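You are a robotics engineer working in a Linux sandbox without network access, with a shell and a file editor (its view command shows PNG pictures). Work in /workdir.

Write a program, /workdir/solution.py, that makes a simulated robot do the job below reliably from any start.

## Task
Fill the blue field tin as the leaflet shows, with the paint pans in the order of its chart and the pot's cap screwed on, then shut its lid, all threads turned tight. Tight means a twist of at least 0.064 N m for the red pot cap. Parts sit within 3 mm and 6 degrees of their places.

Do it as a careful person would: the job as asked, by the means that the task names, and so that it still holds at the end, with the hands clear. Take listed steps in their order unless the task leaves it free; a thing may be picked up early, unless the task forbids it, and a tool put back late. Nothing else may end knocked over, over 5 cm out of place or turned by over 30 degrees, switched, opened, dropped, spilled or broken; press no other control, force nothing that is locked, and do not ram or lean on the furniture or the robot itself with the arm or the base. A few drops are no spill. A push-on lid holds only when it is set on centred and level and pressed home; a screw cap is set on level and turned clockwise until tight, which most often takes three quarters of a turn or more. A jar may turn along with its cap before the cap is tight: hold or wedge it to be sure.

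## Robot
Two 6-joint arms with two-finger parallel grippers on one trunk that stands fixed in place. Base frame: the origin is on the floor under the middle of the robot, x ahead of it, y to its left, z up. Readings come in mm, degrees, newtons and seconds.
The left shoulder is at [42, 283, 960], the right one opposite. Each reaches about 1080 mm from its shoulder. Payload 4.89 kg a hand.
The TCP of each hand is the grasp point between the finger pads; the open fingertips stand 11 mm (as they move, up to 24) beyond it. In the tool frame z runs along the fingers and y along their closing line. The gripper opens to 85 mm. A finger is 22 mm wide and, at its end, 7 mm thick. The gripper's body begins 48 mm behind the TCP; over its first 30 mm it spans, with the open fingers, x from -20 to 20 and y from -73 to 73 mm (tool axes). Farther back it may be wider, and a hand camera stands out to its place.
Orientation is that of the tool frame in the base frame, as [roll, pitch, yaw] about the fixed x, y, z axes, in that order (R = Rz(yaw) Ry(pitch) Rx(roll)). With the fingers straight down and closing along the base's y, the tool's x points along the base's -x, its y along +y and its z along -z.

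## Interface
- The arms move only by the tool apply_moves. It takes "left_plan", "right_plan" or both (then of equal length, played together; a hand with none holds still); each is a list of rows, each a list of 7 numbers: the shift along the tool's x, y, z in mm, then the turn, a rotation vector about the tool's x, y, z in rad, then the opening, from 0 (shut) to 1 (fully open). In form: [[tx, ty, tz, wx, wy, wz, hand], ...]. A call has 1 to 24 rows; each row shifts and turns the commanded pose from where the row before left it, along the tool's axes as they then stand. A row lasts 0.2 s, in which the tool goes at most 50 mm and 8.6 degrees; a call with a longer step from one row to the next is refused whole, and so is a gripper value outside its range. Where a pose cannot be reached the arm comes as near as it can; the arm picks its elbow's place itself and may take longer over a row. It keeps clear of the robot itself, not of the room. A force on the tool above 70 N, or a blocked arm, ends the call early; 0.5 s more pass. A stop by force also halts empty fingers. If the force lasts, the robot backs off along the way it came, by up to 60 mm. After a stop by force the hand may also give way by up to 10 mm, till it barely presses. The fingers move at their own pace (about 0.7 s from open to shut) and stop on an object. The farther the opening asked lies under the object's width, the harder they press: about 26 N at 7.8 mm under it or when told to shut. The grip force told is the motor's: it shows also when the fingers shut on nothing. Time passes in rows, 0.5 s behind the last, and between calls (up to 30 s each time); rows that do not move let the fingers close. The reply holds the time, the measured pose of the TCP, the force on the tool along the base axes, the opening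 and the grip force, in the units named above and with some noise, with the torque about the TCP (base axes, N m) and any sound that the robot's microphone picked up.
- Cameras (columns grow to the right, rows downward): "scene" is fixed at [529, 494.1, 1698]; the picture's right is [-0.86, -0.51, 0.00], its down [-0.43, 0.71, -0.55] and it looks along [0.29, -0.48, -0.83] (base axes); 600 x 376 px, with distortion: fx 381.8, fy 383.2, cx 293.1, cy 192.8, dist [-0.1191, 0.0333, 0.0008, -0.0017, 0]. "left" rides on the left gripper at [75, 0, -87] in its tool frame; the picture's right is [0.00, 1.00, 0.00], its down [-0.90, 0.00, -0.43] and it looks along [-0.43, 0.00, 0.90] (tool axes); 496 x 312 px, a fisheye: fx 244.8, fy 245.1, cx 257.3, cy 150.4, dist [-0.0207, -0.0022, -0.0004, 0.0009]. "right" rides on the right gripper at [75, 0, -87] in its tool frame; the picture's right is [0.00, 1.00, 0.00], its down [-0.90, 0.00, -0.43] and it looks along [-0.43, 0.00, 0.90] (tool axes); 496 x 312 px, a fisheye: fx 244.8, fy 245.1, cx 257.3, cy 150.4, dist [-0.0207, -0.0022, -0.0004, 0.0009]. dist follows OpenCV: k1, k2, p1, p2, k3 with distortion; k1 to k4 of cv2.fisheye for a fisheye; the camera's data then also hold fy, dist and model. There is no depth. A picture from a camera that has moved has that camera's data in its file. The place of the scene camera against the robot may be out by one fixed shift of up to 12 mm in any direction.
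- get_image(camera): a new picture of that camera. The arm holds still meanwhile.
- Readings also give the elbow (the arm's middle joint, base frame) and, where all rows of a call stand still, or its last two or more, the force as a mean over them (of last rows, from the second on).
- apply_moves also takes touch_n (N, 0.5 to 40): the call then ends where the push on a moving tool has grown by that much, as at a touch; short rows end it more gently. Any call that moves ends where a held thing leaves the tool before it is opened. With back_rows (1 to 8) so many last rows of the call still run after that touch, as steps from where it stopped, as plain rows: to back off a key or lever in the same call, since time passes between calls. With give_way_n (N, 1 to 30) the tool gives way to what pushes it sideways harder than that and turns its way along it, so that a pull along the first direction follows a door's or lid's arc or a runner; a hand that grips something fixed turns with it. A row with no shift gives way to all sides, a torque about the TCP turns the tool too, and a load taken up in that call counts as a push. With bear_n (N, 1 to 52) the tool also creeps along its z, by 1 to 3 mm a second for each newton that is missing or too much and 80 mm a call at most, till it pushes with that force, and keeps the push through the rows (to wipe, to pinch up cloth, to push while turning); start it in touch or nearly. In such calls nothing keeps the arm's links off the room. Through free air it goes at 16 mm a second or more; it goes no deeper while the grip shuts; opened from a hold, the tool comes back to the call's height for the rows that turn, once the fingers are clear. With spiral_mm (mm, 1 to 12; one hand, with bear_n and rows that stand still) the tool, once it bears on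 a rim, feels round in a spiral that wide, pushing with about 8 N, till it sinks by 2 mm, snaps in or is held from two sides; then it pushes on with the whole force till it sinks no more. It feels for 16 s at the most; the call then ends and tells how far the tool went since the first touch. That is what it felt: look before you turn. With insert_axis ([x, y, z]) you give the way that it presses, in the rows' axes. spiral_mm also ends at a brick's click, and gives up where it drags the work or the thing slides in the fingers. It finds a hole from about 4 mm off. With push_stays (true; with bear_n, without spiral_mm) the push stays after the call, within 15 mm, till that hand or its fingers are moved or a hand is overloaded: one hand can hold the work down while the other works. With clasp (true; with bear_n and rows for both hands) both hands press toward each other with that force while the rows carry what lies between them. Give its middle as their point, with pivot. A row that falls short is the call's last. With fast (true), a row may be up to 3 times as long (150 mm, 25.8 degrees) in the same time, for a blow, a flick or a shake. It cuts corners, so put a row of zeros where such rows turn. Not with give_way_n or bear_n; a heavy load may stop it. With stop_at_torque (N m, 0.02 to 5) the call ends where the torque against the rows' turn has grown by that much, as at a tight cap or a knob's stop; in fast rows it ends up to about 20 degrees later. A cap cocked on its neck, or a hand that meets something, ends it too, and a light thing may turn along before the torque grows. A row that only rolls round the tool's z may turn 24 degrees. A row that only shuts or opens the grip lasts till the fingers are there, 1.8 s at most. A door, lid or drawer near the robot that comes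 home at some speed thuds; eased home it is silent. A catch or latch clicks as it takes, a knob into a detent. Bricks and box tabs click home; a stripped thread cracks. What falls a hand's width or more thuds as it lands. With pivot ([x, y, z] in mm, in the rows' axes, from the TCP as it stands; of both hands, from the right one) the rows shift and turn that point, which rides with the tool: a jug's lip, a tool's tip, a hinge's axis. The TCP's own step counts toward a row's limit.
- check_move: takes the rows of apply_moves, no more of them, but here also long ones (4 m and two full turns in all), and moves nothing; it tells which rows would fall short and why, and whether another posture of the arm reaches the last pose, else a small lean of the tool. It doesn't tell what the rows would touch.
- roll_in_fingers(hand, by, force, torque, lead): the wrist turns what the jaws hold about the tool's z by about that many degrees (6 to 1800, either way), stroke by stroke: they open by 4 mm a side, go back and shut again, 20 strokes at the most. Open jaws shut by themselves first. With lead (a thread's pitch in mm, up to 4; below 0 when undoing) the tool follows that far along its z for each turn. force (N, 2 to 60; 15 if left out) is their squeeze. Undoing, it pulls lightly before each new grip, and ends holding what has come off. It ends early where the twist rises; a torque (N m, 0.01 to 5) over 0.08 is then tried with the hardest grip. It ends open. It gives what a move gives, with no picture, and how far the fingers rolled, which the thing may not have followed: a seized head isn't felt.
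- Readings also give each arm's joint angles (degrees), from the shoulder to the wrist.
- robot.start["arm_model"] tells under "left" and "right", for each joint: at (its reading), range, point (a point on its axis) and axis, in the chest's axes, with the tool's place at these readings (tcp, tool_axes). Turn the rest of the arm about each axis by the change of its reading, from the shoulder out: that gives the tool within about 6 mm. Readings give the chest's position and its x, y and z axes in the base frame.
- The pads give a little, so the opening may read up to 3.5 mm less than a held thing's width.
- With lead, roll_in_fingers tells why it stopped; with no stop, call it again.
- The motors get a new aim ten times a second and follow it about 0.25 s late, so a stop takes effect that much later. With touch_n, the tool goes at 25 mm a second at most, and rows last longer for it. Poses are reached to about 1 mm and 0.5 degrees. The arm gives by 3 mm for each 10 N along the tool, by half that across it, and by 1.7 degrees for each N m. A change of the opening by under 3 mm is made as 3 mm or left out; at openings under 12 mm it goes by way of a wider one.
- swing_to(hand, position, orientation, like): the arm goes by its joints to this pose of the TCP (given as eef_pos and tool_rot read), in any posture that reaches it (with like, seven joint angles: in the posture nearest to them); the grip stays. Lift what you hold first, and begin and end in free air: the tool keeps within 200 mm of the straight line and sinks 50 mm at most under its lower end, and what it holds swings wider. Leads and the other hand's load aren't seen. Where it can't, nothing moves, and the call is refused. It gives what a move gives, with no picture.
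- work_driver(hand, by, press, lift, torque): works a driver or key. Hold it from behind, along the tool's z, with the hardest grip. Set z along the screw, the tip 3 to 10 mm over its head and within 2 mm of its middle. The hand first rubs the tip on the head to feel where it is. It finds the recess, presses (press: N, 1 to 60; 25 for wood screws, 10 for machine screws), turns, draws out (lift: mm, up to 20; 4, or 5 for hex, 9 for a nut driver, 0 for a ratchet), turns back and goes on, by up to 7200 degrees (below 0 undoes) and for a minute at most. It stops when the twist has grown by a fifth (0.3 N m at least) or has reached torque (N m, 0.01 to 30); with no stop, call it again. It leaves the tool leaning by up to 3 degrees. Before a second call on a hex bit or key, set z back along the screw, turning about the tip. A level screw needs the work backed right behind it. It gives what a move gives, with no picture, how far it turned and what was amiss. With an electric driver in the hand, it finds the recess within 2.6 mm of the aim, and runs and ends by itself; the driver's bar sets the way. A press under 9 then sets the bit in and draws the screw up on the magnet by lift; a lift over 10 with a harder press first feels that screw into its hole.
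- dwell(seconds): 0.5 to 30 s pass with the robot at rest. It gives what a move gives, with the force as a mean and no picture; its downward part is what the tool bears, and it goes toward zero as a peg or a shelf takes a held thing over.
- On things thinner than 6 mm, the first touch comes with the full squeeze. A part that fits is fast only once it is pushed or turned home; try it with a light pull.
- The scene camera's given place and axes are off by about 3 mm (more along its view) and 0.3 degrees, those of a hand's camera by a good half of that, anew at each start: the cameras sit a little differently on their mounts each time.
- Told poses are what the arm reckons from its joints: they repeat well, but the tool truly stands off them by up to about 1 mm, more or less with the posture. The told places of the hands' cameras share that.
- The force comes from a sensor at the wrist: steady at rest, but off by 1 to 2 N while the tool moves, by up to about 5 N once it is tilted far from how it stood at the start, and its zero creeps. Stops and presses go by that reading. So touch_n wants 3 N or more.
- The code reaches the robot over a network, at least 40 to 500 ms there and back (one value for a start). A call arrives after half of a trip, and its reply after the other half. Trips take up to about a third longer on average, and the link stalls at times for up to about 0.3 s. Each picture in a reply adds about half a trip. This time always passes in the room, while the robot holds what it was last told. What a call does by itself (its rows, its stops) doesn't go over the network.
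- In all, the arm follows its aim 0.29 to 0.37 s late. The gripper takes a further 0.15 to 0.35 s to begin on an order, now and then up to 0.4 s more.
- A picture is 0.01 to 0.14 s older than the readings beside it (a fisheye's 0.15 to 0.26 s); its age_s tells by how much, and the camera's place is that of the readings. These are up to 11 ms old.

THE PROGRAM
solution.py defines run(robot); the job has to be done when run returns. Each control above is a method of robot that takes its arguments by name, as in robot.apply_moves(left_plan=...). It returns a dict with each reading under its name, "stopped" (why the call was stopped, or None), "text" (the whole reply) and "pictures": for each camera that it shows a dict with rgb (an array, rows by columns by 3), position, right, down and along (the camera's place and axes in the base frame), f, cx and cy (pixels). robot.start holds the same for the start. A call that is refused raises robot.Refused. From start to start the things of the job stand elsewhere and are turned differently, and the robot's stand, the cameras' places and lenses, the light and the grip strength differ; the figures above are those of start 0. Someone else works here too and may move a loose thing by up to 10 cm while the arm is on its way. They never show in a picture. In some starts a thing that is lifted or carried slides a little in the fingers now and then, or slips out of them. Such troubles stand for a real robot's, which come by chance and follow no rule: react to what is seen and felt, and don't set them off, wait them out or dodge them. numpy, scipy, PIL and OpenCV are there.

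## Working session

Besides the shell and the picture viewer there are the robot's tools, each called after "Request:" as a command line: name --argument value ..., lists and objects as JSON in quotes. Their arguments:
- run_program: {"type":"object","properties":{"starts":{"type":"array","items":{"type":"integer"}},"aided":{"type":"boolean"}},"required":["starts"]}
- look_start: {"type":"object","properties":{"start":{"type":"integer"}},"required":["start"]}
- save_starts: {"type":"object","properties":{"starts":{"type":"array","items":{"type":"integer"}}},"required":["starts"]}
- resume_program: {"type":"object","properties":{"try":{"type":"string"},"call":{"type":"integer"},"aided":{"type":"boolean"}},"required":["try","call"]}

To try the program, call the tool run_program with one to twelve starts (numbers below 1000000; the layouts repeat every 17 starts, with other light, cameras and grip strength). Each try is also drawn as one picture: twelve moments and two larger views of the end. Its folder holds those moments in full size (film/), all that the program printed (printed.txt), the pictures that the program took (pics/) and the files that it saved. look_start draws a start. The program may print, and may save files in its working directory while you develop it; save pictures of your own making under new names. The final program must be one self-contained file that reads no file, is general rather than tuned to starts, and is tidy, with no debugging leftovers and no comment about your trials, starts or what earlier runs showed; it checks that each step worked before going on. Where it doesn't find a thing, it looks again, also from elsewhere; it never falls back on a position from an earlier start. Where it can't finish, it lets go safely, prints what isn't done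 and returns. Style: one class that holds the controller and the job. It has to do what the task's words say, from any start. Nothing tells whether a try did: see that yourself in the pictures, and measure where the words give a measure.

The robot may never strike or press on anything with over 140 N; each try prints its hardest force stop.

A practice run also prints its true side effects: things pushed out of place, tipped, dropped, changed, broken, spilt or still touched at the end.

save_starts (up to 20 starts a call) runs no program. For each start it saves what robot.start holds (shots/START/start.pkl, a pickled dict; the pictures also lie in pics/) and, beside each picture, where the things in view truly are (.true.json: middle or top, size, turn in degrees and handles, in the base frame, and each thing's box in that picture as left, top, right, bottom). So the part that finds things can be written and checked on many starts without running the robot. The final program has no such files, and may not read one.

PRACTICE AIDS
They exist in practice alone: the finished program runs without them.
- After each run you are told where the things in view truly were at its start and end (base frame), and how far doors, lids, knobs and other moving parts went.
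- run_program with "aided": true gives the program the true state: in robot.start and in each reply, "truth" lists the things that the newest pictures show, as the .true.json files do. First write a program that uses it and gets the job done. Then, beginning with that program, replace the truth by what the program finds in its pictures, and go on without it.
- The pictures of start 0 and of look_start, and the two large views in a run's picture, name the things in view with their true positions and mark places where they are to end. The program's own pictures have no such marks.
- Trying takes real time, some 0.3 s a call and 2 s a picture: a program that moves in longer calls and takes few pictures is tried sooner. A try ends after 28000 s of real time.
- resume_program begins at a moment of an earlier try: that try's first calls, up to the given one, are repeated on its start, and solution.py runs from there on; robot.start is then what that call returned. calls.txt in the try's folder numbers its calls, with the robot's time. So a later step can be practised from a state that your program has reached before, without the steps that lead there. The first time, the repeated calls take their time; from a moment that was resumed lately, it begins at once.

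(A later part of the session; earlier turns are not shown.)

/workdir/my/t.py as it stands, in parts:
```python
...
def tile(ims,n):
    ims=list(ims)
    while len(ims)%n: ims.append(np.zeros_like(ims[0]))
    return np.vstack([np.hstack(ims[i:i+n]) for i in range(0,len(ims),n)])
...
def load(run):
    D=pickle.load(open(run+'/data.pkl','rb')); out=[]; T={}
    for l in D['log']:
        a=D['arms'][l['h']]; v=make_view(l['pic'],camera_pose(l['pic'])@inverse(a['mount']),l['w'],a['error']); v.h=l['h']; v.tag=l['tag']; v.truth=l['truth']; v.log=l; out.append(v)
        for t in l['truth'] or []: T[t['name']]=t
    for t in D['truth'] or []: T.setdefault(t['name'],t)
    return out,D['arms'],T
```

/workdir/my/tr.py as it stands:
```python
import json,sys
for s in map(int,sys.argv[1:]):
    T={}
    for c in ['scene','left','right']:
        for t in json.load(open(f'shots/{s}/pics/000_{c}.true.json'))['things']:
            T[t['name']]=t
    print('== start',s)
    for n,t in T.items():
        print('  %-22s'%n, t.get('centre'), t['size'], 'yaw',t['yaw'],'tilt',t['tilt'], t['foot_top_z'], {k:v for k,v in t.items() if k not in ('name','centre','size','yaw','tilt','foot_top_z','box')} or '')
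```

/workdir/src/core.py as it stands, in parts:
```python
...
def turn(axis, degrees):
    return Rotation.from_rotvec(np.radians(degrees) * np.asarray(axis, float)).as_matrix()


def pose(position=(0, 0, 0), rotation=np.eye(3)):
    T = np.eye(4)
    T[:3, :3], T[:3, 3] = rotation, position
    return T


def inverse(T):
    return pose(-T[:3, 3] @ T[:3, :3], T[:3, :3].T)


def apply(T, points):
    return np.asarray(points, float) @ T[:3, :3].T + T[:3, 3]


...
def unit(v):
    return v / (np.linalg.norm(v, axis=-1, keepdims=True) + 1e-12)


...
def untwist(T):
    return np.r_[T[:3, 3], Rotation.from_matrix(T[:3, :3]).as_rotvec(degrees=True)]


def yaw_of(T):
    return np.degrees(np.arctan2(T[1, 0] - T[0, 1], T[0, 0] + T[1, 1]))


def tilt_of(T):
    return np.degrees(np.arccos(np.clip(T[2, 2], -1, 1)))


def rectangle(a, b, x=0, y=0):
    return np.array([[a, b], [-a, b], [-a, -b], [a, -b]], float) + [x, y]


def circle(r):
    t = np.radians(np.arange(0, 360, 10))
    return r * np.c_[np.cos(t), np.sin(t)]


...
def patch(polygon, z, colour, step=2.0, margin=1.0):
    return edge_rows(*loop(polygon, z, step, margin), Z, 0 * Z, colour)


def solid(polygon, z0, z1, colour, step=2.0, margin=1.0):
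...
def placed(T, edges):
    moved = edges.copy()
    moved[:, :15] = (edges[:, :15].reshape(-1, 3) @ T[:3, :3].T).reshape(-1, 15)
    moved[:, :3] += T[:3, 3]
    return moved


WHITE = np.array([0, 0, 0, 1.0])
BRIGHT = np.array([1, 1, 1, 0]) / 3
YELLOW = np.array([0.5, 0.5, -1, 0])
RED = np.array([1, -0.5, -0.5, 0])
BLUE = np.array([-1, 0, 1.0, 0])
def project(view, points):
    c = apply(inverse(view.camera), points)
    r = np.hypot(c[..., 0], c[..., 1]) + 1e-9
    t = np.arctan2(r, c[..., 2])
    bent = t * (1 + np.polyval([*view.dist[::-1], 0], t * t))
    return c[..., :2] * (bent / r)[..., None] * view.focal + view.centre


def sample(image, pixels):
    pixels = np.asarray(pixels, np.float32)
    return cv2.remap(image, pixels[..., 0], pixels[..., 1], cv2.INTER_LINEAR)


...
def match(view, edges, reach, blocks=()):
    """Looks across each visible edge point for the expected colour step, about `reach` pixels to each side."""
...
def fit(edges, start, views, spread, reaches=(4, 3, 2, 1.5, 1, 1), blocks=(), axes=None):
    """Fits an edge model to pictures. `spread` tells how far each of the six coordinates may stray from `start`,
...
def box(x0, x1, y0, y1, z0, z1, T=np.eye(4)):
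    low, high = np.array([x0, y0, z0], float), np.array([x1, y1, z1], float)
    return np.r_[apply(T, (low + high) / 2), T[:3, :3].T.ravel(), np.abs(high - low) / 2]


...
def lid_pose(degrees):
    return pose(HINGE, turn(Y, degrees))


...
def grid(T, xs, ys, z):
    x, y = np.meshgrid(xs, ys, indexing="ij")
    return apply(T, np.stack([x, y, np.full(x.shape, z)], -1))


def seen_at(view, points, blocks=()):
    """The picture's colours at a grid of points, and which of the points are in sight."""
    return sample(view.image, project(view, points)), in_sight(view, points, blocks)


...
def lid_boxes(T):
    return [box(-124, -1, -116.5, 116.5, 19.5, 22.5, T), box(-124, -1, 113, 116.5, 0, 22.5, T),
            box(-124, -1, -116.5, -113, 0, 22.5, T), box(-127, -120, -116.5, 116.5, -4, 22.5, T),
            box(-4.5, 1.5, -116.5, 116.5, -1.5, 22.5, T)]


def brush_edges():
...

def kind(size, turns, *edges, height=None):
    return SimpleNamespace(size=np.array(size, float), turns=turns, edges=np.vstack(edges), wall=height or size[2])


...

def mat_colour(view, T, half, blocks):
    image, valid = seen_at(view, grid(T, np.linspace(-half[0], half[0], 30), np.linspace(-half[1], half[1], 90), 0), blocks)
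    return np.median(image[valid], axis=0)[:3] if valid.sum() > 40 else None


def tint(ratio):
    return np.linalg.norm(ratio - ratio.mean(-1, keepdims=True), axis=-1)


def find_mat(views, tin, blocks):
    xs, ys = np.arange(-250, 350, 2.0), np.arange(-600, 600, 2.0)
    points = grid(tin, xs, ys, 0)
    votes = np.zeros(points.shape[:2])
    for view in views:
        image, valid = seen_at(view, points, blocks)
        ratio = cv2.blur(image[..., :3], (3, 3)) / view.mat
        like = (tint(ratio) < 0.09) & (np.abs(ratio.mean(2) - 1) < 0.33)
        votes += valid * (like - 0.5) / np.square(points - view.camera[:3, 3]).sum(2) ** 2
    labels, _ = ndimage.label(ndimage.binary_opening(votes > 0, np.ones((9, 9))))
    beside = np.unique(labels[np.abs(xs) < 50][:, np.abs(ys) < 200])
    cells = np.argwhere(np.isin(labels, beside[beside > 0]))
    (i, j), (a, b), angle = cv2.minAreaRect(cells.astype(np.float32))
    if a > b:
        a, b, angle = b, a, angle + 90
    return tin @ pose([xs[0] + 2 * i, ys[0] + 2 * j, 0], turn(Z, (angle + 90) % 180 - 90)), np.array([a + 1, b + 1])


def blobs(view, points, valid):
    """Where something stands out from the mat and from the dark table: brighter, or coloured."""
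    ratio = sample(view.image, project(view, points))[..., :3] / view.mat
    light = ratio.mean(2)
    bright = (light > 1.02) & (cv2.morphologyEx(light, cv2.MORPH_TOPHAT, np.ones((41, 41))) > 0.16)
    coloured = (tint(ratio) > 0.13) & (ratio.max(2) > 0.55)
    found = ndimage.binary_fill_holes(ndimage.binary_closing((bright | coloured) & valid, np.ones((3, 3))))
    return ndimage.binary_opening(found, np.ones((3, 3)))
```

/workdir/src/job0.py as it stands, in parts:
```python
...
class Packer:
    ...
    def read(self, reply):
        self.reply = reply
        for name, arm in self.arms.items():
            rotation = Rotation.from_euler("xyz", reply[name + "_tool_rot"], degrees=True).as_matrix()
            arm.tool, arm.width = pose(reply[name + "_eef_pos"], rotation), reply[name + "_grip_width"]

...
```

View /workdir/my/a.png

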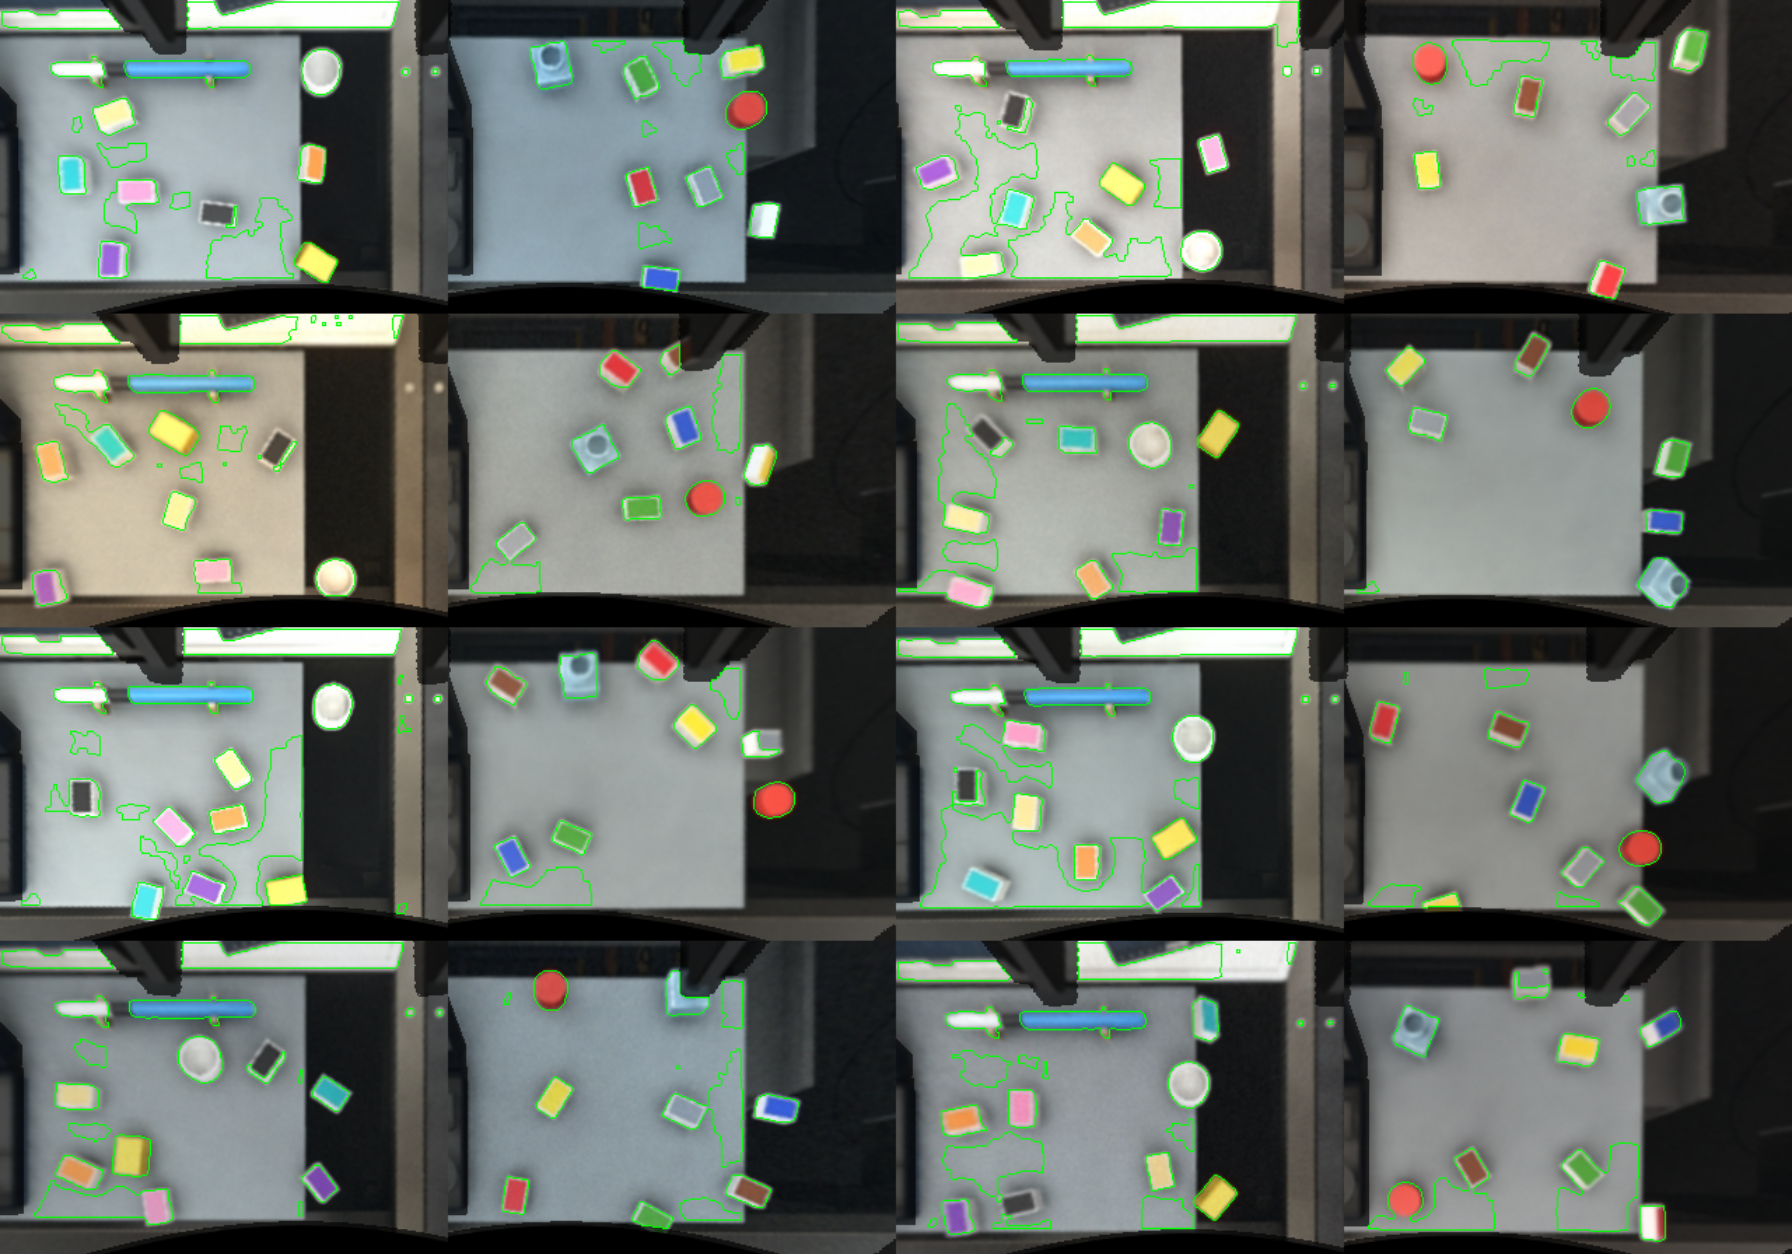

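```bash
cd /workdir; python my/tr.py 0 | head -30; ls runs/013_start17 runs/013_start17/pics | head -60; cat runs/013_start17/printed.txt; python -c "
import sys; sys.path.insert(0,'my')
from t import *
vs,arms,T=load('runs/013_start17')
for v in vs: print(v.h,v.tag,untwist(v.tool)[:3],len(v.truth or []))
for n,t in T.items(): print(n,{k:t[k] for k in ('centre','size','yaw','tilt') if k in t})
"
```

```text
== start 0
  blue field tin         [788.0, -55.0, 769.0] [232.0, 125.0, 22.0] yaw -90.0 tilt 0 [758.0, 780.0] 
  yellow paint pan       [912.0, -415.0, 764.0] [19.0, 30.0, 13.0] yaw 11.0 tilt 0 [758.0, 771.0] 
  orange paint pan       [821.0, 325.0, 760.0] [19.0, 30.0, 13.0] yaw -84.0 tilt 33 [749.0, 770.0] 
  red paint pan          [800.0, -326.0, 764.0] [19.0, 30.0, 13.0] yaw -73.0 tilt 0 [758.0, 771.0] 
  pink paint pan         [795.0, 171.0, 764.0] [19.0, 30.0, 13.0] yaw 178.0 tilt 0 [758.0, 771.0] 
  purple paint pan       [735.0, 148.0, 764.0] [19.0, 30.0, 13.0] yaw 93.0 tilt 0 [758.0, 771.0] 
  blue paint pan         [719.0, -343.0, 764.0] [19.0, 30.0, 13.0] yaw -8.0 tilt 0 [758.0, 771.0] 
  teal paint pan         [810.0, 114.0, 764.0] [19.0, 30.0, 13.0] yaw -93.0 tilt 0 [758.0, 771.0] 
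  green paint pan        [897.0, -325.0, 764.0] [19.0, 30.0, 13.0] yaw 116.0 tilt 0 [758.0, 771.0] 
  beige paint pan        [863.0, 151.0, 764.0] [19.0, 30.0, 13.0] yaw 159.0 tilt 0 [758.0, 771.0] 
  brown paint pan        [771.0, -439.0, 759.0] [19.0, 30.0, 13.0] yaw -98.0 tilt 90 [750.0, 769.0] 
  grey paint pan         [801.0, -382.0, 764.0] [19.0, 30.0, 13.0] yaw 113.0 tilt 0 [758.0, 771.0] 
  black paint pan        [775.0, 242.0, 764.0] [19.0, 30.0, 13.0] yaw -173.0 tilt 0 [758.0, 771.0] 
  small wiping sponge    [732.0, 328.0, 763.0] [22.0, 32.0, 16.0] yaw 30.0 tilt 16 [749.0, 776.0] 
  little mixing dish     [905.0, 334.0, 757.0] [36.0, 36.0, 14.0] yaw 95.0 tilt 0 [750.0, 764.0] 
  square water pot       [907.0, -246.0, 770.0] [32.0, 32.0, 24.0] yaw -78.0 tilt 0 [758.0, 782.0] 
runs/013_start17:
calls.txt
data.pkl
film
film.png
pics
printed.txt
solution.py

runs/013_start17/pics:
000_left.json
000_left.png
000_right.json
000_right.png
000_scene.json
000_scene.png
005_left.json
005_left.png
007_left.json
007_left.png
010_left.json
010_left.png
012_left.json
012_left.png
016_left.json
016_left.png
023_left.json
023_left.png
025_left.json
025_left.png
029_right.json
029_right.png
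031_right.json
031_right.png
034_right.json
034_right.png
038_right.json
038_right.png
044_right.json
044_right.png
047_right.json
047_right.png
tin [788.72 -55.76 754.44  -0.    -0.    -0.15] 0.8241859390434918
left [787.41 -55.73 755.18  -0.    -0.    -0.13] [ 2.08 -1.35  0.   -0.15 -0.1  -0.04] 0.852896920137854
True [760.8 -55.1 784.8] 37.4 [-0.1, 0.2, 0.9]
left [787.42 -55.72 758.02  -0.    -0.    -0.13] [ 2.08 -1.35 -2.84 -0.15 -0.1  -0.04] 0.8523301463549283
right [787.04 -54.33 757.38  -0.    -0.    -0.18] [ 1.93 -1.23  0.    0.03 -0.24  0.04] 0.8410884157247216
True [759.4 -53.5 784.6] 37.8 [-0.1, -0.1, 1.2]
right [787.04 -54.32 757.87  -0.    -0.    -0.18] [ 1.93 -1.24 -0.48  0.02 -0.24  0.04] 0.8406497362983942
real 89.4792594909668
left tin [ 639.72   60.32 1079.82] 16
left tin [768.6  -35.19 934.4 ] 16
left tin [769.11 -45.48 829.35] 16
left tin [767.85 -46.74 829.45] 16
left tin [770.12 -46.52 829.32] 16
left survey [832.25 150.11 933.56] 16
left survey [831.65 310.61 933.36] 16
right tin [766.65 -75.85 937.24] 16
right tin [767.04 -65.77 833.08] 16
right tin [767.9  -66.13 833.38] 16
right tin [767.52 -64.93 832.52] 16
right survey [ 831.73 -259.85  933.21] 16
right survey [ 830.92 -420.04  933.  ] 16
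blue field tin {'centre': [788.0, -55.0, 769.0], 'size': [232.0, 125.0, 22.0], 'yaw': -90.0, 'tilt': 0}
yellow paint pan {'centre': [912.0, -415.0, 764.0], 'size': [19.0, 30.0, 13.0], 'yaw': 11.0, 'tilt': 0}
orange paint pan {'centre': [821.0, 325.0, 760.0], 'size': [19.0, 30.0, 13.0], 'yaw': -84.0, 'tilt': 33}
red paint pan {'centre': [800.0, -326.0, 764.0], 'size': [19.0, 30.0, 13.0], 'yaw': -73.0, 'tilt': 0}
pink paint pan {'centre': [795.0, 171.0, 764.0], 'size': [19.0, 30.0, 13.0], 'yaw': 178.0, 'tilt': 0}
purple paint pan {'centre': [735.0, 148.0, 764.0], 'size': [19.0, 30.0, 13.0], 'yaw': 93.0, 'tilt': 0}
blue paint pan {'centre': [719.0, -343.0, 764.0], 'size': [19.0, 30.0, 13.0], 'yaw': -8.0, 'tilt': 0}
teal paint pan {'centre': [810.0, 114.0, 764.0], 'size': [19.0, 30.0, 13.0], 'yaw': -93.0, 'tilt': 0}
green paint pan {'centre': [897.0, -325.0, 764.0], 'size': [19.0, 30.0, 13.0], 'yaw': 116.0, 'tilt': 0}
beige paint pan {'centre': [863.0, 151.0, 764.0], 'size': [19.0, 30.0, 13.0], 'yaw': 159.0, 'tilt': 0}
brown paint pan {'centre': [771.0, -439.0, 759.0], 'size': [19.0, 30.0, 13.0], 'yaw': -98.0, 'tilt': 90}
grey paint pan {'centre': [801.0, -382.0, 764.0], 'size': [19.0, 30.0, 13.0], 'yaw': 113.0, 'tilt': 0}
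black paint pan {'centre': [775.0, 242.0, 764.0], 'size': [19.0, 30.0, 13.0], 'yaw': -173.0, 'tilt': 0}
small wiping sponge {'centre': [732.0, 328.0, 763.0], 'size': [22.0, 32.0, 16.0], 'yaw': 30.0, 'tilt': 16}
little mixing dish {'centre': [905.0, 334.0, 757.0], 'size': [36.0, 36.0, 14.0], 'yaw': 95.0, 'tilt': 0}
square water pot {'centre': [907.0, -246.0, 770.0], 'size': [32.0, 32.0, 24.0], 'yaw': -78.0, 'tilt': 0}
```

```bash
cd /workdir; cat my/explore5.py | sed -n 1,200p | cut -c1-220 | head -70; echo ------; cat my/explore6.py | cut -c1-220 | head -50; echo -----; cat my/explore7.py | cut -c1-220 | head -40
```

```text
def run(robot):
    robot.start.update(robot.dwell(seconds=0.5))
    a=Exp(robot); a.grip['right']=22/85; a.grip['left']=1
    h='right'; R=Rz(80)@DOWN
    done=False
    for stroke in range(3):
        for k in range(16):
            a.last=robot.apply_moves(right_plan=[[0,0,0,0,0,np.radians(5),a.grip[h]]]*2,bear_n=5,stop_at_torque=0.1)
            r=a.last; print(r['right_eef_pos'],r['right_tool_rot'][2],r['right_contact_force'],r['right_ft_torque'][2],r['stopped'])
            if a.last['stopped'] or r['right_ft_torque'][2]>0.1: done=True; break
        a.pose[h]=a.meas(h)
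        r=a.snap(h,f'screw{stroke}'); print([(t['name'],t['centre'],t['yaw'],t['tilt']) for t in r['truth'] if t['name'].split()[-1] in('tin','cap','pot')])
        if done: break
        a.jaw(h,36); a.go(h,a.pose[h][0],R); a.jaw(h,22)
    a.last=robot.dwell(seconds=0.5); print(brief(a.last,h))
    a.jaw(h,36); a.up(h,50); a.go(h,a.pose[h][0],DOWN);  r=a.snap(h,'capped'); print([(t['name'],t['centre'],t['yaw'],t['tilt']) for t in r['truth'] if t['name'].split()[-1] in('tin','cap','pot')])
    a.go(h,[560,-300,950],DOWN); a.go(h,[480,-480,1000],DOWN)
    h='left'; b=np.array([752,235,0.]); R=Rz(90)@DOWN
    a.go(h,[700,260,900],DOWN,grip=26/85)
    a.go(h,b+[0,0,830],R); a.tr(h,'brush_a','brush')
    a.go(h,b+[0,0,765+tip(11)],R,step=10); a.jaw(h,5); a.tr(h,'brush_b','brush')
    a.up(h,60); a.tr(h,'brush_c','brush')
    a.go(h,[637.5,235,850],R)
    a.go(h,[637.5,7,850],R); a.tr(h,'brush_d','brush')
    a.go(h,[637.5,7,815],R); a.fine(h,[637.5,7,815],R,2); a.tr(h,'brush_e','brush')
    a.down(h,22); a.tr(h,'brush_f','brush')
    a.jaw(h,16); a.up(h,60); a.go(h,a.pose[h][0],DOWN); a.tr(h,'brush_g','brush')
    a.go(h,[560,120,900],DOWN,grip=1)
    R=Rz(-75)@Ry(-25)@DOWN
    a.go(h,[640,250,950],DOWN); a.go(h,tool_for_cam([690,300,930],R),R); a.snap(h,'lid0')
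    a.go(h,tool_for_cam([760,300,960],R),R); a.snap(h,'lid1')
    a.go(h,[640,250,950],DOWN)
------
def run(robot):
    robot.start.update(robot.dwell(seconds=0.5))
    a=Exp(robot); a.grip['right']=1; a.grip['left']=1
    h='left'; T=np.array([638.5,-5,0.]); H=T+[61.5,0,772.5]
    R2=Rz(75)@Ry(-35)@DOWN
    a.go('right',[560,-350,1000],DOWN); a.go('right',tool_for_cam([640,-330,900],R2),R2)
    def pose(ang,r,gap,lean):
        t=np.radians(ang); along=np.array([-np.cos(t),0,np.sin(t)]); back=np.array([np.sin(t),0,np.cos(t)])
        P=H+along*r+back*(21.5+gap); R=Ry(-lean)@DOWN
        return P-R@np.array([11,0,24.3]),R
    a.go(h,[700,100,980],DOWN,grip=0)
    R=Ry(-15)@DOWN
    corner=lambda ang:H+120*np.array([-np.cos(np.radians(ang)),0,np.sin(np.radians(ang))])+21.5*np.array([np.sin(np.radians(ang)),0,np.cos(np.radians(ang))])
    c=corner(118)
    a.go(h,c+[8,0,40]-R@[11,0,12],R); a.go(h,c+[8,0,0]-R@[11,0,12],R,step=10,touch_n=5); print(brief(a.last,h)); a.snap('right','l118')
    for ang in (112,104,96,88,80,72):
        a.go(h,corner(ang)-R@[11,0,12],R,step=4); print(ang,brief(a.last,h)); a.snap('right',f'l{ang}')
    for ang in (60,45,30,20,10,5,2,0):
        p,R=pose(ang,108,0,0); a.go(h,p,R,step=4,ang=2,touch_n=8); print(ang,brief(a.last,h)); a.snap('right',f'l{ang}')
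-----
def run(robot):
    a=Arm(robot); h='left'
    np.set_printoptions(precision=2,suppress=True,linewidth=200)
    a.go('right',[480,-480,1020],DOWN)
    def rep(tag):
        p,R=a.pose[h]; q,Q=a.meas(h); print(tag,round(a.last['clock'],2),q-p,np.degrees(Rot.from_matrix(Q@R.T).as_rotvec()),a.last[h+'_joint angles'])
    R=Rz(90)@DOWN
    for p,step in [([600,200,950],45),([620,60,850],45),([620,60,830],10),([620,60,825],2),([620,60,820],2),([620.5,60,820],2),([621,60,820],2),([621.5,60,820],2),([622,60,820],2),([622,60.5,820],2),([622,61,820],2),([62
        a.go(h,p,R,step=step); print(p); rep(' end  ')
        a.last=robot.dwell(seconds=0.5); rep(' dwell')
        if step>5:
            a.last=robot.dwell(seconds=1.5); rep(' dwell')
            c=robot.get_image(camera=h)['pictures'][h]; print('  cam',np.array(c['position'])-a.pose[h][0]-R@CAMP,c['age_s'])
```

```bash
cd /workdir; python - <<'E'
import re
s=open('src/core.py').read()
i=s.index('def find_mat'); s=s[:i]+'''def find_mat(views, tin, blocks):
    """The middle of the mat's top and its half sizes."""
    xs, ys = np.arange(-250, 350, 2.0), np.arange(-600, 600, 2.0)
    points = grid(tin, xs, ys, 0)
    votes = np.zeros(points.shape[:2])
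    for view in views:
        image, valid = seen_at(view, points, blocks)
        ratio = cv2.blur(image[..., :3], (3, 3)) / view.mat
        like = (tint(ratio) < 0.09) & (np.abs(ratio.mean(2) - 1) < 0.33)
        votes += valid * (like - 0.5) / np.square(points - view.camera[:3, 3]).sum(2) ** 2
    labels, _ = ndimage.label(ndimage.binary_opening(votes > 0, np.ones((9, 9))))
    beside = np.unique(labels[np.abs(xs) < 50][:, np.abs(ys) < 200])
    cells = 2 * np.argwhere(np.isin(labels, beside[beside > 0])) + [xs[0], ys[0]]
    boxes = []
    for angle in np.arange(-15, 15, 0.5):
        low, high = np.percentile(cells @ turn(Z, angle)[:2, :2], [1, 99], axis=0)
        boxes.append((np.prod(high - low), angle, (low + high) / 2, (high - low) / 2))
    _, angle, middle, half = min(boxes, key=lambda b: b[0])
    rough = tin @ pose(rotation=turn(Z, angle)) @ pose([*middle, 0])
    rim, limits = patch(rectangle(*(half + [3, 6])), 0, BRIGHT, 6, 10), []
    for way in (X, Y, -X, -Y):
        side = placed(rough, rim[rim[:, 6:9] @ way > 0.9])
        found = [match(view, side, 8, blocks) for view in views]
        point, normal, offset, trust = map(np.concatenate, zip(*found))
        places = (apply(inverse(rough), point) @ way + offset / (normal @ rough[:3, :3] @ way))[trust > 0.9]
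        limits.append(np.median(places) if len(places) > 8 else np.abs(way[:2]) @ half)
    ahead, behind = np.reshape(limits, (2, 2))
    return rough @ pose([*(ahead - behind) / 2, 0]), (ahead + behind) / 2


def blobs(view, points, valid, on_mat):
    """Where something stands out from the mat and from the dark table."""
    ratio = sample(view.image, project(view, points))[..., :3] / view.mat
    light = ratio.mean(2)
    ground = cv2.medianBlur(np.uint8(100 * np.where(valid & on_mat, light, 1).clip(0.97, 2)), 71) / 100
    ridge = cv2.morphologyEx(light, cv2.MORPH_TOPHAT, np.ones((7, 7)))
    bright = (light > 1.1 * ground) | ((ridge > 0.1) & (light > 0.9))
    coloured = (tint(ratio) > 0.13) & (ratio.max(2) > 0.55)
    dark = on_mat & (light < 0.5)
    found = ndimage.binary_closing((bright | coloured | dark) & valid, np.ones((3, 3)))
    return ndimage.binary_opening(ndimage.binary_fill_holes(found), np.ones((5, 5)))
'''
open('src/core.py','w').write(s)
E
cat > my/d1.py <<'E'
import sys,glob,time; sys.path.insert(0,'my')
from t import *
ims=[]
for run in sorted(glob.glob('runs/013_*')):
    if '25' in run: continue
    vs,arms,T=load(run); tin=arms['left']['tin']
    blocks=[box(-64,64,-118,118,0,14,tin)]+lid_boxes(tin@lid_pose(118))
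    for v in vs: v.mat=mat_colour(v,tin,(55,200),blocks)
    t=time.time()
    M,half=find_mat([v for v in vs if v.tag=='survey'],tin,blocks); print(run,untwist(inverse(tin)@M)[[0,1,5]],half,round(time.time()-t,1))
    for v in [v for v in vs if v.tag=='survey'][0:3:2]:
        v.mat=mat_colour(v,M,half,blocks); sg=1 if v.h=='left' else -1
        P=grid(M,np.arange(140,-140,-1.25),sg*np.arange(100,500,1.25),6); im,valid=seen_at(v,P,blocks)
        e=apply(inverse(M),v.camera[:3,3]); Q=apply(inverse(M),P); Q=e+(Q-e)*e[2]/(e[2]-6); on=(np.abs(Q[...,:2])<half-4).all(2)
        f=blobs(v,P,valid,on)
        im=im[...,2::-1].astype(np.uint8).copy(); im[~valid]//=3; im[f&~ndimage.binary_erosion(f)]=(0,255,0); ims.append(im)
cv2.imwrite('my/a.png',cv2.resize(tile(ims,4),None,fx=1.3,fy=1.3))
E
python my/d1.py
```

```text
runs/013_start17 [39.26  1.56  0.5 ] [112.67 369.35] 0.7
runs/013_start20 [40.59  0.16  0.5 ] [112.72 370.25] 0.7
runs/013_start21 [40.14  0.28  0.  ] [112.87 370.28] 0.7
runs/013_start23 [39.65  0.52  0.  ] [112.72 370.12] 0.7
runs/013_start24 [38.9   0.47 -0.5 ] [112.87 369.72] 0.7
runs/013_start27 [40.42 -1.17  0.5 ] [113.03 371.7 ] 0.7
runs/013_start32 [39.29 -0.83  0.  ] [112.64 370.81] 0.7
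runs/013_start33 [39.61  1.16  0.  ] [112.7  369.33] 0.6
```

View /workdir/my/a.png

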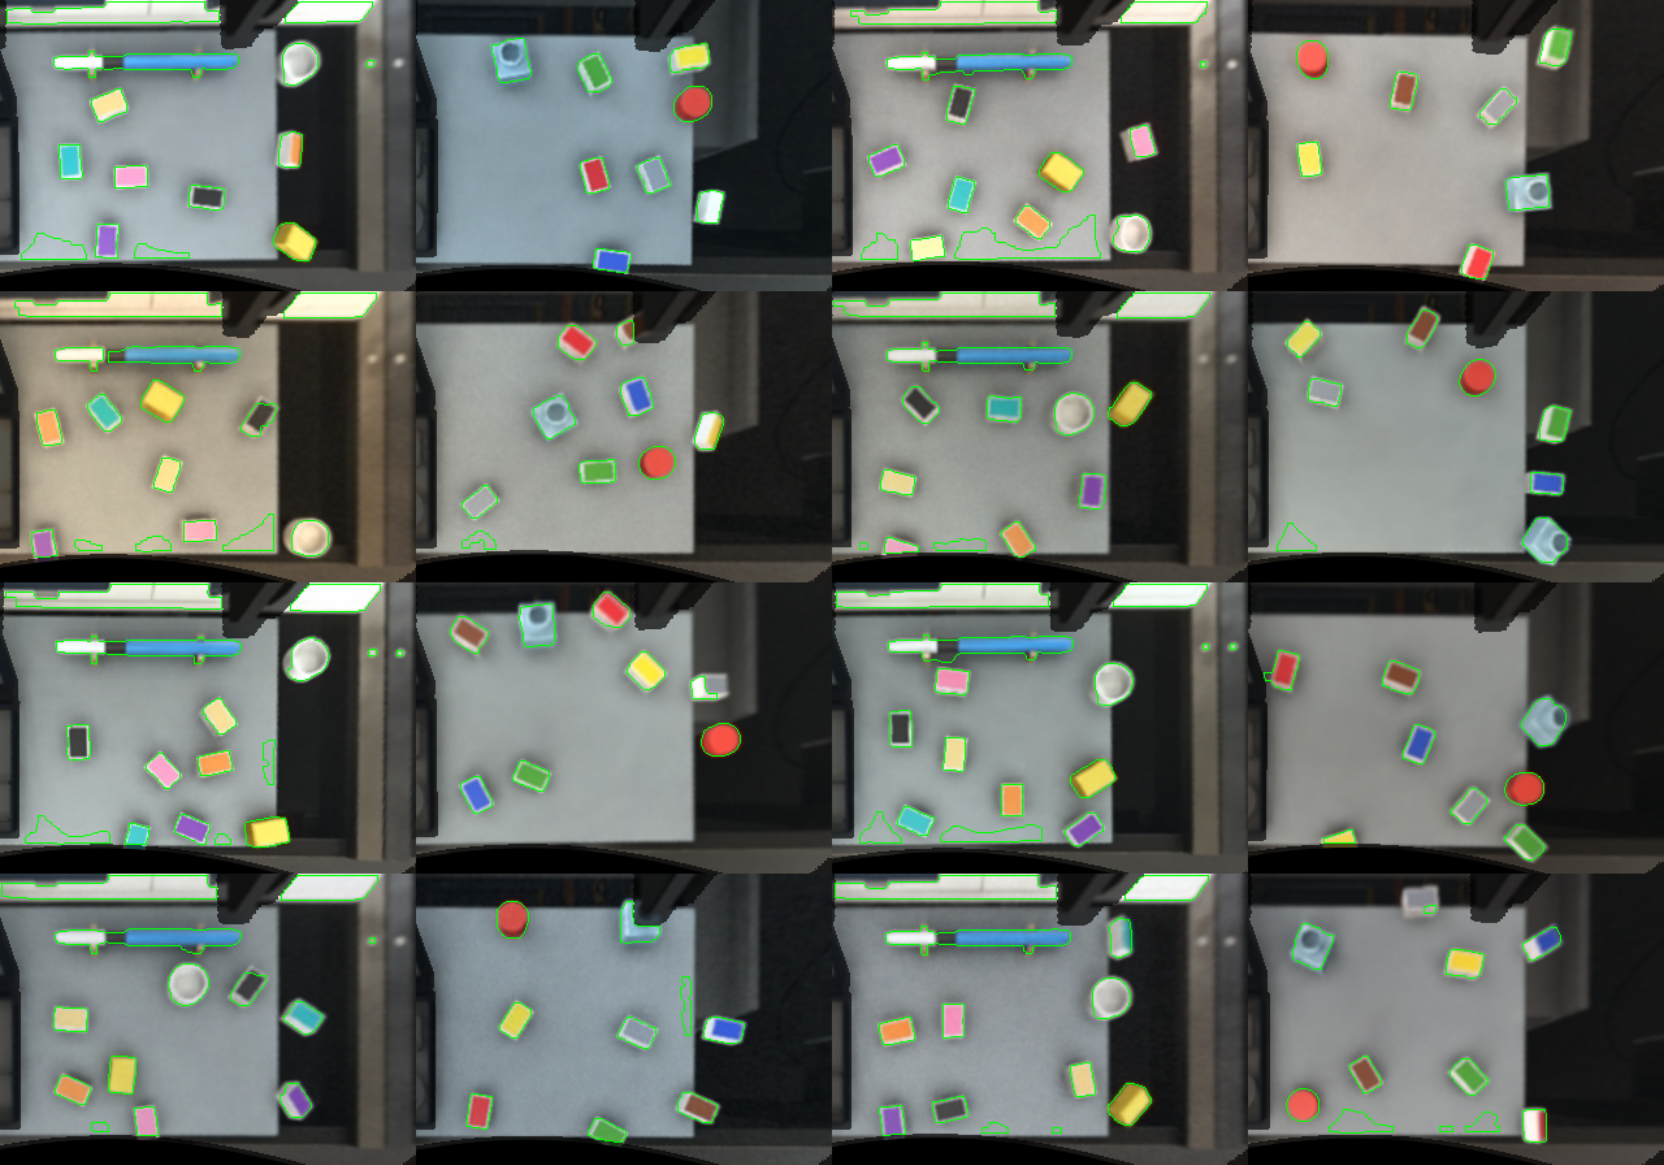

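```bash
cd /workdir; python - <<'E'
s=open('src/core.py').read()
i=s.index('def kind('); j=s.index('def mat_colour'); k=s.index('def blobs')
kinds='''ON_SIDE, ON_END, UPSIDE_DOWN = turn(X, 90), turn(Y, 90), turn(X, 180)


def make_kind(size, turns, attitudes, *edges):
    """A kind of part. Its frame lies in its middle, with x along its length; `turns` is how often it looks the same
    in one turn about z (0 if round), `attitudes` are the ways it can lie other than upright."""
    return SimpleNamespace(size=np.array(size, float), turns=turns, attitudes=attitudes,
                           edges=placed(pose(-size[2] / 2 * Z), np.vstack(edges)))


KINDS = {
    "pan": make_kind((30, 19, 13), 2, (ON_SIDE, ON_END, UPSIDE_DOWN), patch(rectangle(13.75, 8.25), 12.5, -WHITE),
                     solid(rectangle(15.1, 9.6), 0.8, 13, WHITE)),
    "sponge": make_kind((32, 22, 16), 2, (ON_SIDE, ON_END), solid(rectangle(16.1, 11.1), 0.8, 15.3, YELLOW, 2, 2)),
    "dish": make_kind((36, 36, 14), 0, (UPSIDE_DOWN,), solid(circle(18.1), 0.8, 14, WHITE),
                      patch(circle(15.3), 14, -WHITE)),
    "pot": make_kind((32, 32, 24), 4, (ON_SIDE,), solid(rectangle(16.1, 16.1), 0.6, 15.6, BLUE, 2, 2),
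                     patch(circle(8.75), 24, -BRIGHT)),
    "cap": make_kind((28, 28, 12), 0, (ON_SIDE,), solid(circle(14), 0.3, 11.7, RED)),
    "brush": make_kind((170, 11, 11), 1, (), brush_edges()),
}
MAT_THICKNESS = 8.0


def half_height(kind, rotation):
    half, up = KINDS[kind].size / 2, np.abs(rotation[2])
    return half @ up if KINDS[kind].turns else half[2] * up[2] + half[0] * np.hypot(*up[:2])


'''
new='''def over_edge(mat, points):
    """How far points lie outside the mat's outline (below 0 inside)."""
    return (np.abs(apply(inverse(mat.pose), points)[..., :2]) - mat.half).max(-1)


def on_level(view, points, z):
    """Where the lines of sight through the points meet the height z."""
    eye = view.camera[:3, 3]
    return eye + (points - eye) * ((z - eye[2]) / (points[..., 2] - eye[2]))[..., None]


def stand_out(view, mat, points, blocks):
    """Maps of the places where something stands out from the mat or from the dark table."""
    image, valid = seen_at(view, points, blocks)
    ratio = image[..., :3] / view.mat
    light, outside = ratio.mean(2), over_edge(mat, on_level(view, points, mat.pose[2, 3]))
    coloured = (tint(ratio) > 0.13) & (ratio.max(2) > 0.55)
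    bare = valid & (outside < -4) & ~coloured & (np.abs(light - 1.05) < 0.2)
    ground = (cv2.GaussianBlur(light * bare, (0, 0), 20) + 1e-3) / (cv2.GaussianBlur(1.0 * bare, (0, 0), 20) + 1e-3)
    ridge = cv2.morphologyEx(light, cv2.MORPH_TOPHAT, np.ones((7, 7)))
    painted = coloured | ((outside < -4) & (light < 0.5))
    bright = painted | (light > 1.1 * ground) | ((ridge > 0.1) & (light > 0.9))
    for found in (bright | ((outside > 4) & (light > 0.6)), bright, painted):
        found = ndimage.binary_fill_holes(ndimage.binary_closing(found & valid, np.ones((3, 3))))
        yield ndimage.binary_opening(found, np.ones((5, 5)))


def spots(view, mat, xs, ys, blocks):
    """The middles, directions and sizes of the patches that may be parts."""
    points = grid(mat.pose, xs, ys, 6)
    for found in stand_out(view, mat, points, blocks):
        labels, count = ndimage.label(found)
        for k in range(1, count + 1):
            middle, (a, b), angle = cv2.minAreaRect(points[labels == k][:, :2].astype(np.float32))
            yield SimpleNamespace(view=view, point=np.array([*middle, points[0, 0, 2]]), yaw=angle + 90 * (a < b),
                                  length=max(a, b), width=min(a, b))


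def guesses(kind, spot, mat):
    """Poses in which a part could be lying at a spot: flat, toppled, or slanting over the mat's edge."""
    local = apply(inverse(mat.pose), spot.point)[:2]
    axis = np.argmax(np.abs(local) - mat.half)
    outside, outward = over_edge(mat, spot.point), mat.pose[:3, axis] * np.sign(local[axis])
    levels = [0] * (outside < 10) + [-MAT_THICKNESS] * (outside > 4)
    upright = [turn(Z, spot.yaw + a) for a in range(0, 360 // (KINDS[kind].turns or 8), 45)]
    toppled = [turn(Z, spot.yaw + a) @ R for R in KINDS[kind].attitudes for a in range(0, 360, 90)]
    lying = list(itertools.product(upright + toppled, levels))
    if -10 < outside < 28:
        lying += [(turn(np.cross(Z, outward), a) @ R, -MAT_THICKNESS) for R in upright for a in (18, 36)]
    for R, level in lying:
        yield pose(on_level(spot.view, spot.point, mat.pose[2, 3] + level + half_height(kind, R)), R)


def recognise(kind, spot, mat, views, blocks):
    """The best fit of a kind of part at a spot."""
    edges = KINDS[kind].edges

    def rating(found):
        return found.evidence - 5 * (tilt_of(found.pose) > 60)

    rough = sorted((fit(edges, T, views, [4, 4, 1, 3, 3, 12], (4, 2.5, 1.5), blocks) for T in guesses(kind, spot, mat)),
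                   key=rating)
    return max((fit(edges, f.pose, views, [3, 3, 2, 5, 5, 8], (2, 1.5, 1, 1), blocks) for f in rough[-3:]), key=rating)


def colour_at(view, points, normal, blocks=()):
    """The colour of a small flat area relative to the mat's, and a weight for how well the view shows it."""
    sight = view.camera[:3, 3] - points.mean((0, 1))
    image, valid = seen_at(view, points, blocks)
    weight = valid.all() * max(0, unit(sight) @ normal - 0.3) * (150 / np.linalg.norm(sight)) ** 2
    return np.median(image[..., :3], axis=(0, 1)) / view.mat, weight


def paint_of(T, views, blocks=()):
    points = grid(T, np.linspace(-9, 9, 7), np.linspace(-4, 4, 5), 6)
    colours, weights = zip(*(colour_at(view, points, T[:3, 2], blocks) for view in views))
    return np.average(colours, axis=0, weights=weights) if sum(weights) > 0.03 else None
'''
open('src/core.py','w').write(s[:i]+kinds+s[j:k]+new)
s=open('src/core.py').read()
s=s.replace("    return rough @ pose([*(ahead - behind) / 2, 0]), (ahead + behind) / 2","    return SimpleNamespace(pose=rough @ pose([*(ahead - behind) / 2, 0]), half=(ahead + behind) / 2)")
open('src/core.py','w').write(s)
E
cat > my/d2.py <<'E'
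import sys,glob,time; sys.path.insert(0,'my')
from t import *
rows=[]
for run in sorted(glob.glob('runs/013_*')):
    if '25' in run or (sys.argv[1:] and run[-2:] not in sys.argv[1:]): continue
    vs,arms,T=load(run); tin=arms['left']['tin']; t0=time.time()
    blocks=[box(-64,64,-118,118,0,14,tin)]+lid_boxes(tin@lid_pose(118))
    for v in vs: v.mat=mat_colour(v,tin,(55,200),blocks)
    mat=find_mat([v for v in vs if v.tag=='survey'],tin,blocks)
    for h,sg in (('left',1),('right',-1)):
        views=[v for v in vs if v.tag=='survey' and v.h==h]
        for v in views: v.mat=mat_colour(v,mat.pose,mat.half,blocks)
        S=[]
        for v in views:
            for s in spots(v,mat,np.arange(-140,135,1.25),sg*np.arange(100,470,1.25),blocks):
                if s.width>9 and 15<s.length<62 and all(np.linalg.norm(s.point-o.point)>6 for o in S): S.append(s)
        for s in S:
            F={k:recognise(k,s,mat,views,blocks) for k in KINDS if k!='brush'}
            k=max(F,key=lambda k:F[k].evidence); f=F[k]
            n,tr=min(T.items(),key=lambda t:np.linalg.norm(f.pose[:2,3]-t[1]['centre'][:2])); d=f.pose[:3,3]-tr['centre']
            ok=np.linalg.norm(d)<15
            rows.append(dict(run=run,name=n if ok else None,k=k,F=F,d=d,tr=tr,paint=paint_of(F['pan'].pose,views),rel=apply(inverse(mat.pose),f.pose[:3,3])))
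    print(run,time.time()-t0)
pickle.dump(rows,open('my/rows%s.pkl'%sys.argv[1],'wb'))
E
export OMP_NUM_THREADS=1 OPENBLAS_NUM_THREADS=1; (python my/d2.py 17 20 21 23 & python my/d2.py 24 27 32 33; wait)
cat > my/d3.py <<'E'
import sys,glob,time; sys.path.insert(0,'my')
from t import *
rows=sum([pickle.load(open(f,'rb')) for f in sorted(glob.glob('my/rows*.pkl'))],[])
best={}
for r in rows:
    key=(r['run'],r['name'] or id(r)); r['e']=r['F'][r['k']].evidence
    if key not in best or r['e']>best[key]['e']: best[key]=r
good=[]
for r in best.values():
    f=r['F'][r['k']]; yaw=(yaw_of(f.pose)-r['tr']['yaw']-90+90)%180-90
    if r['k']=='pot': yaw=(yaw+45)%90-45
    if r['k'] in('dish','cap'): yaw=0
    second=sorted(x.evidence for x in r['F'].values())[-2]
    ok=r['name'] and r['k'] in r['name'].split()[-1] and r['tr']['tilt']<3 and tilt_of(f.pose)<6 and np.linalg.norm(r['d'])<3 and abs(yaw)<4 and f.support>0.6 and f.evidence>second+8
    if ok: good.append((*r['d'],yaw,tilt_of(f.pose),f.support)); continue
    if r['name'] is None and f.evidence<0: continue
    print(r['run'][-2:],(r['name'] or '-')[:14].ljust(14),r['k'].ljust(6),r['rel'][:2].round(),r['d'].round(1),'yaw %.0f tilt %.0f/%d sup %.2f'%(yaw,tilt_of(f.pose),r['tr']['tilt'],f.support),[round(x.evidence) for x in r['F'].values() if x.evidence>-1e9])
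print(len(good),np.mean(good,0),np.std(good,0))
E
python my/d3.py
```

```text
0 nan nanTraceback (most recent call last):
  File "/workdir/my/d2.py", line 18, in <module>
    F={k:recognise(k,s,mat,views,blocks) for k in KINDS if k!='brush'}
         ~~~~~~~~~^^^^^^^^^^^^^^^^^^^^^^
  File "/workdir/src/core.py", line 515, in recognise
    rough = sorted((fit(edges, T, views, [4, 4, 1, 3, 3, 12], (4, 2.5, 1.5), blocks) for T in guesses(kind, spot, mat)),
                   key=rating)
  File "/workdir/src/core.py", line 515, in <genexpr>
    rough = sorted((fit(edges, T, views, [4, 4, 1, 3, 3, 12], (4, 2.5, 1.5), blocks) for T in guesses(kind, spot, mat)),
                                                                                              ~~~~~~~^^^^^^^^^^^^^^^^^
  File "/workdir/src/core.py", line 498, in guesses
    levels = [0] * (outside < 10) + [-MAT_THICKNESS] * (outside > 4)
             ~~~~^~~~~~~~~~~~~~~~
TypeError: can't multiply sequence by non-int of type 'numpy.bool'
Traceback (most recent call last):
  File "/workdir/my/d2.py", line 18, in <module>
    F={k:recognise(k,s,mat,views,blocks) for k in KINDS if k!='brush'}
         ~~~~~~~~~^^^^^^^^^^^^^^^^^^^^^^
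  File "/workdir/src/core.py", line 515, in recognise
    rough = sorted((fit(edges, T, views, [4, 4, 1, 3, 3, 12], (4, 2.5, 1.5), blocks) for T in guesses(kind, spot, mat)),
  File "/workdir/src/core.py", line 515, in <genexpr>
    rough = sorted((fit(edges, T, views, [4, 4, 1, 3, 3, 12], (4, 2.5, 1.5), blocks) for T in guesses(kind, spot, mat)),
                                                                                              ~~~~~~~^^^^^^^^^^^^^^^^^
  File "/workdir/src/core.py", line 498, in guesses
    levels = [0] * (outside < 10) + [-MAT_THICKNESS] * (outside > 4)
             ~~~~^~~~~~~~~~~~~~~~
TypeError: can't multiply sequence by non-int of type 'numpy.bool'
numpy/_core/fromnumeric.py:3860: RuntimeWarning: Mean of empty slice.
  return _methods._mean(a, axis=axis, dtype=dtype,
numpy/_core/_methods.py:144: RuntimeWarning: invalid value encountered in scalar divide
  ret = ret.dtype.type(ret / rcount)
numpy/_core/_methods.py:222: RuntimeWarning: Degrees of freedom <= 0 for slice
  ret = _var(a, axis=axis, dtype=dtype, out=out, ddof=ddof,
numpy/_core/_methods.py:180: RuntimeWarning: invalid value encountered in divide
  arrmean = um.true_divide(arrmean, div, out=arrmean,
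numpy/_core/_methods.py:214: RuntimeWarning: invalid value encountered in scalar divide
  ret = ret.dtype.type(ret / rcount)
```

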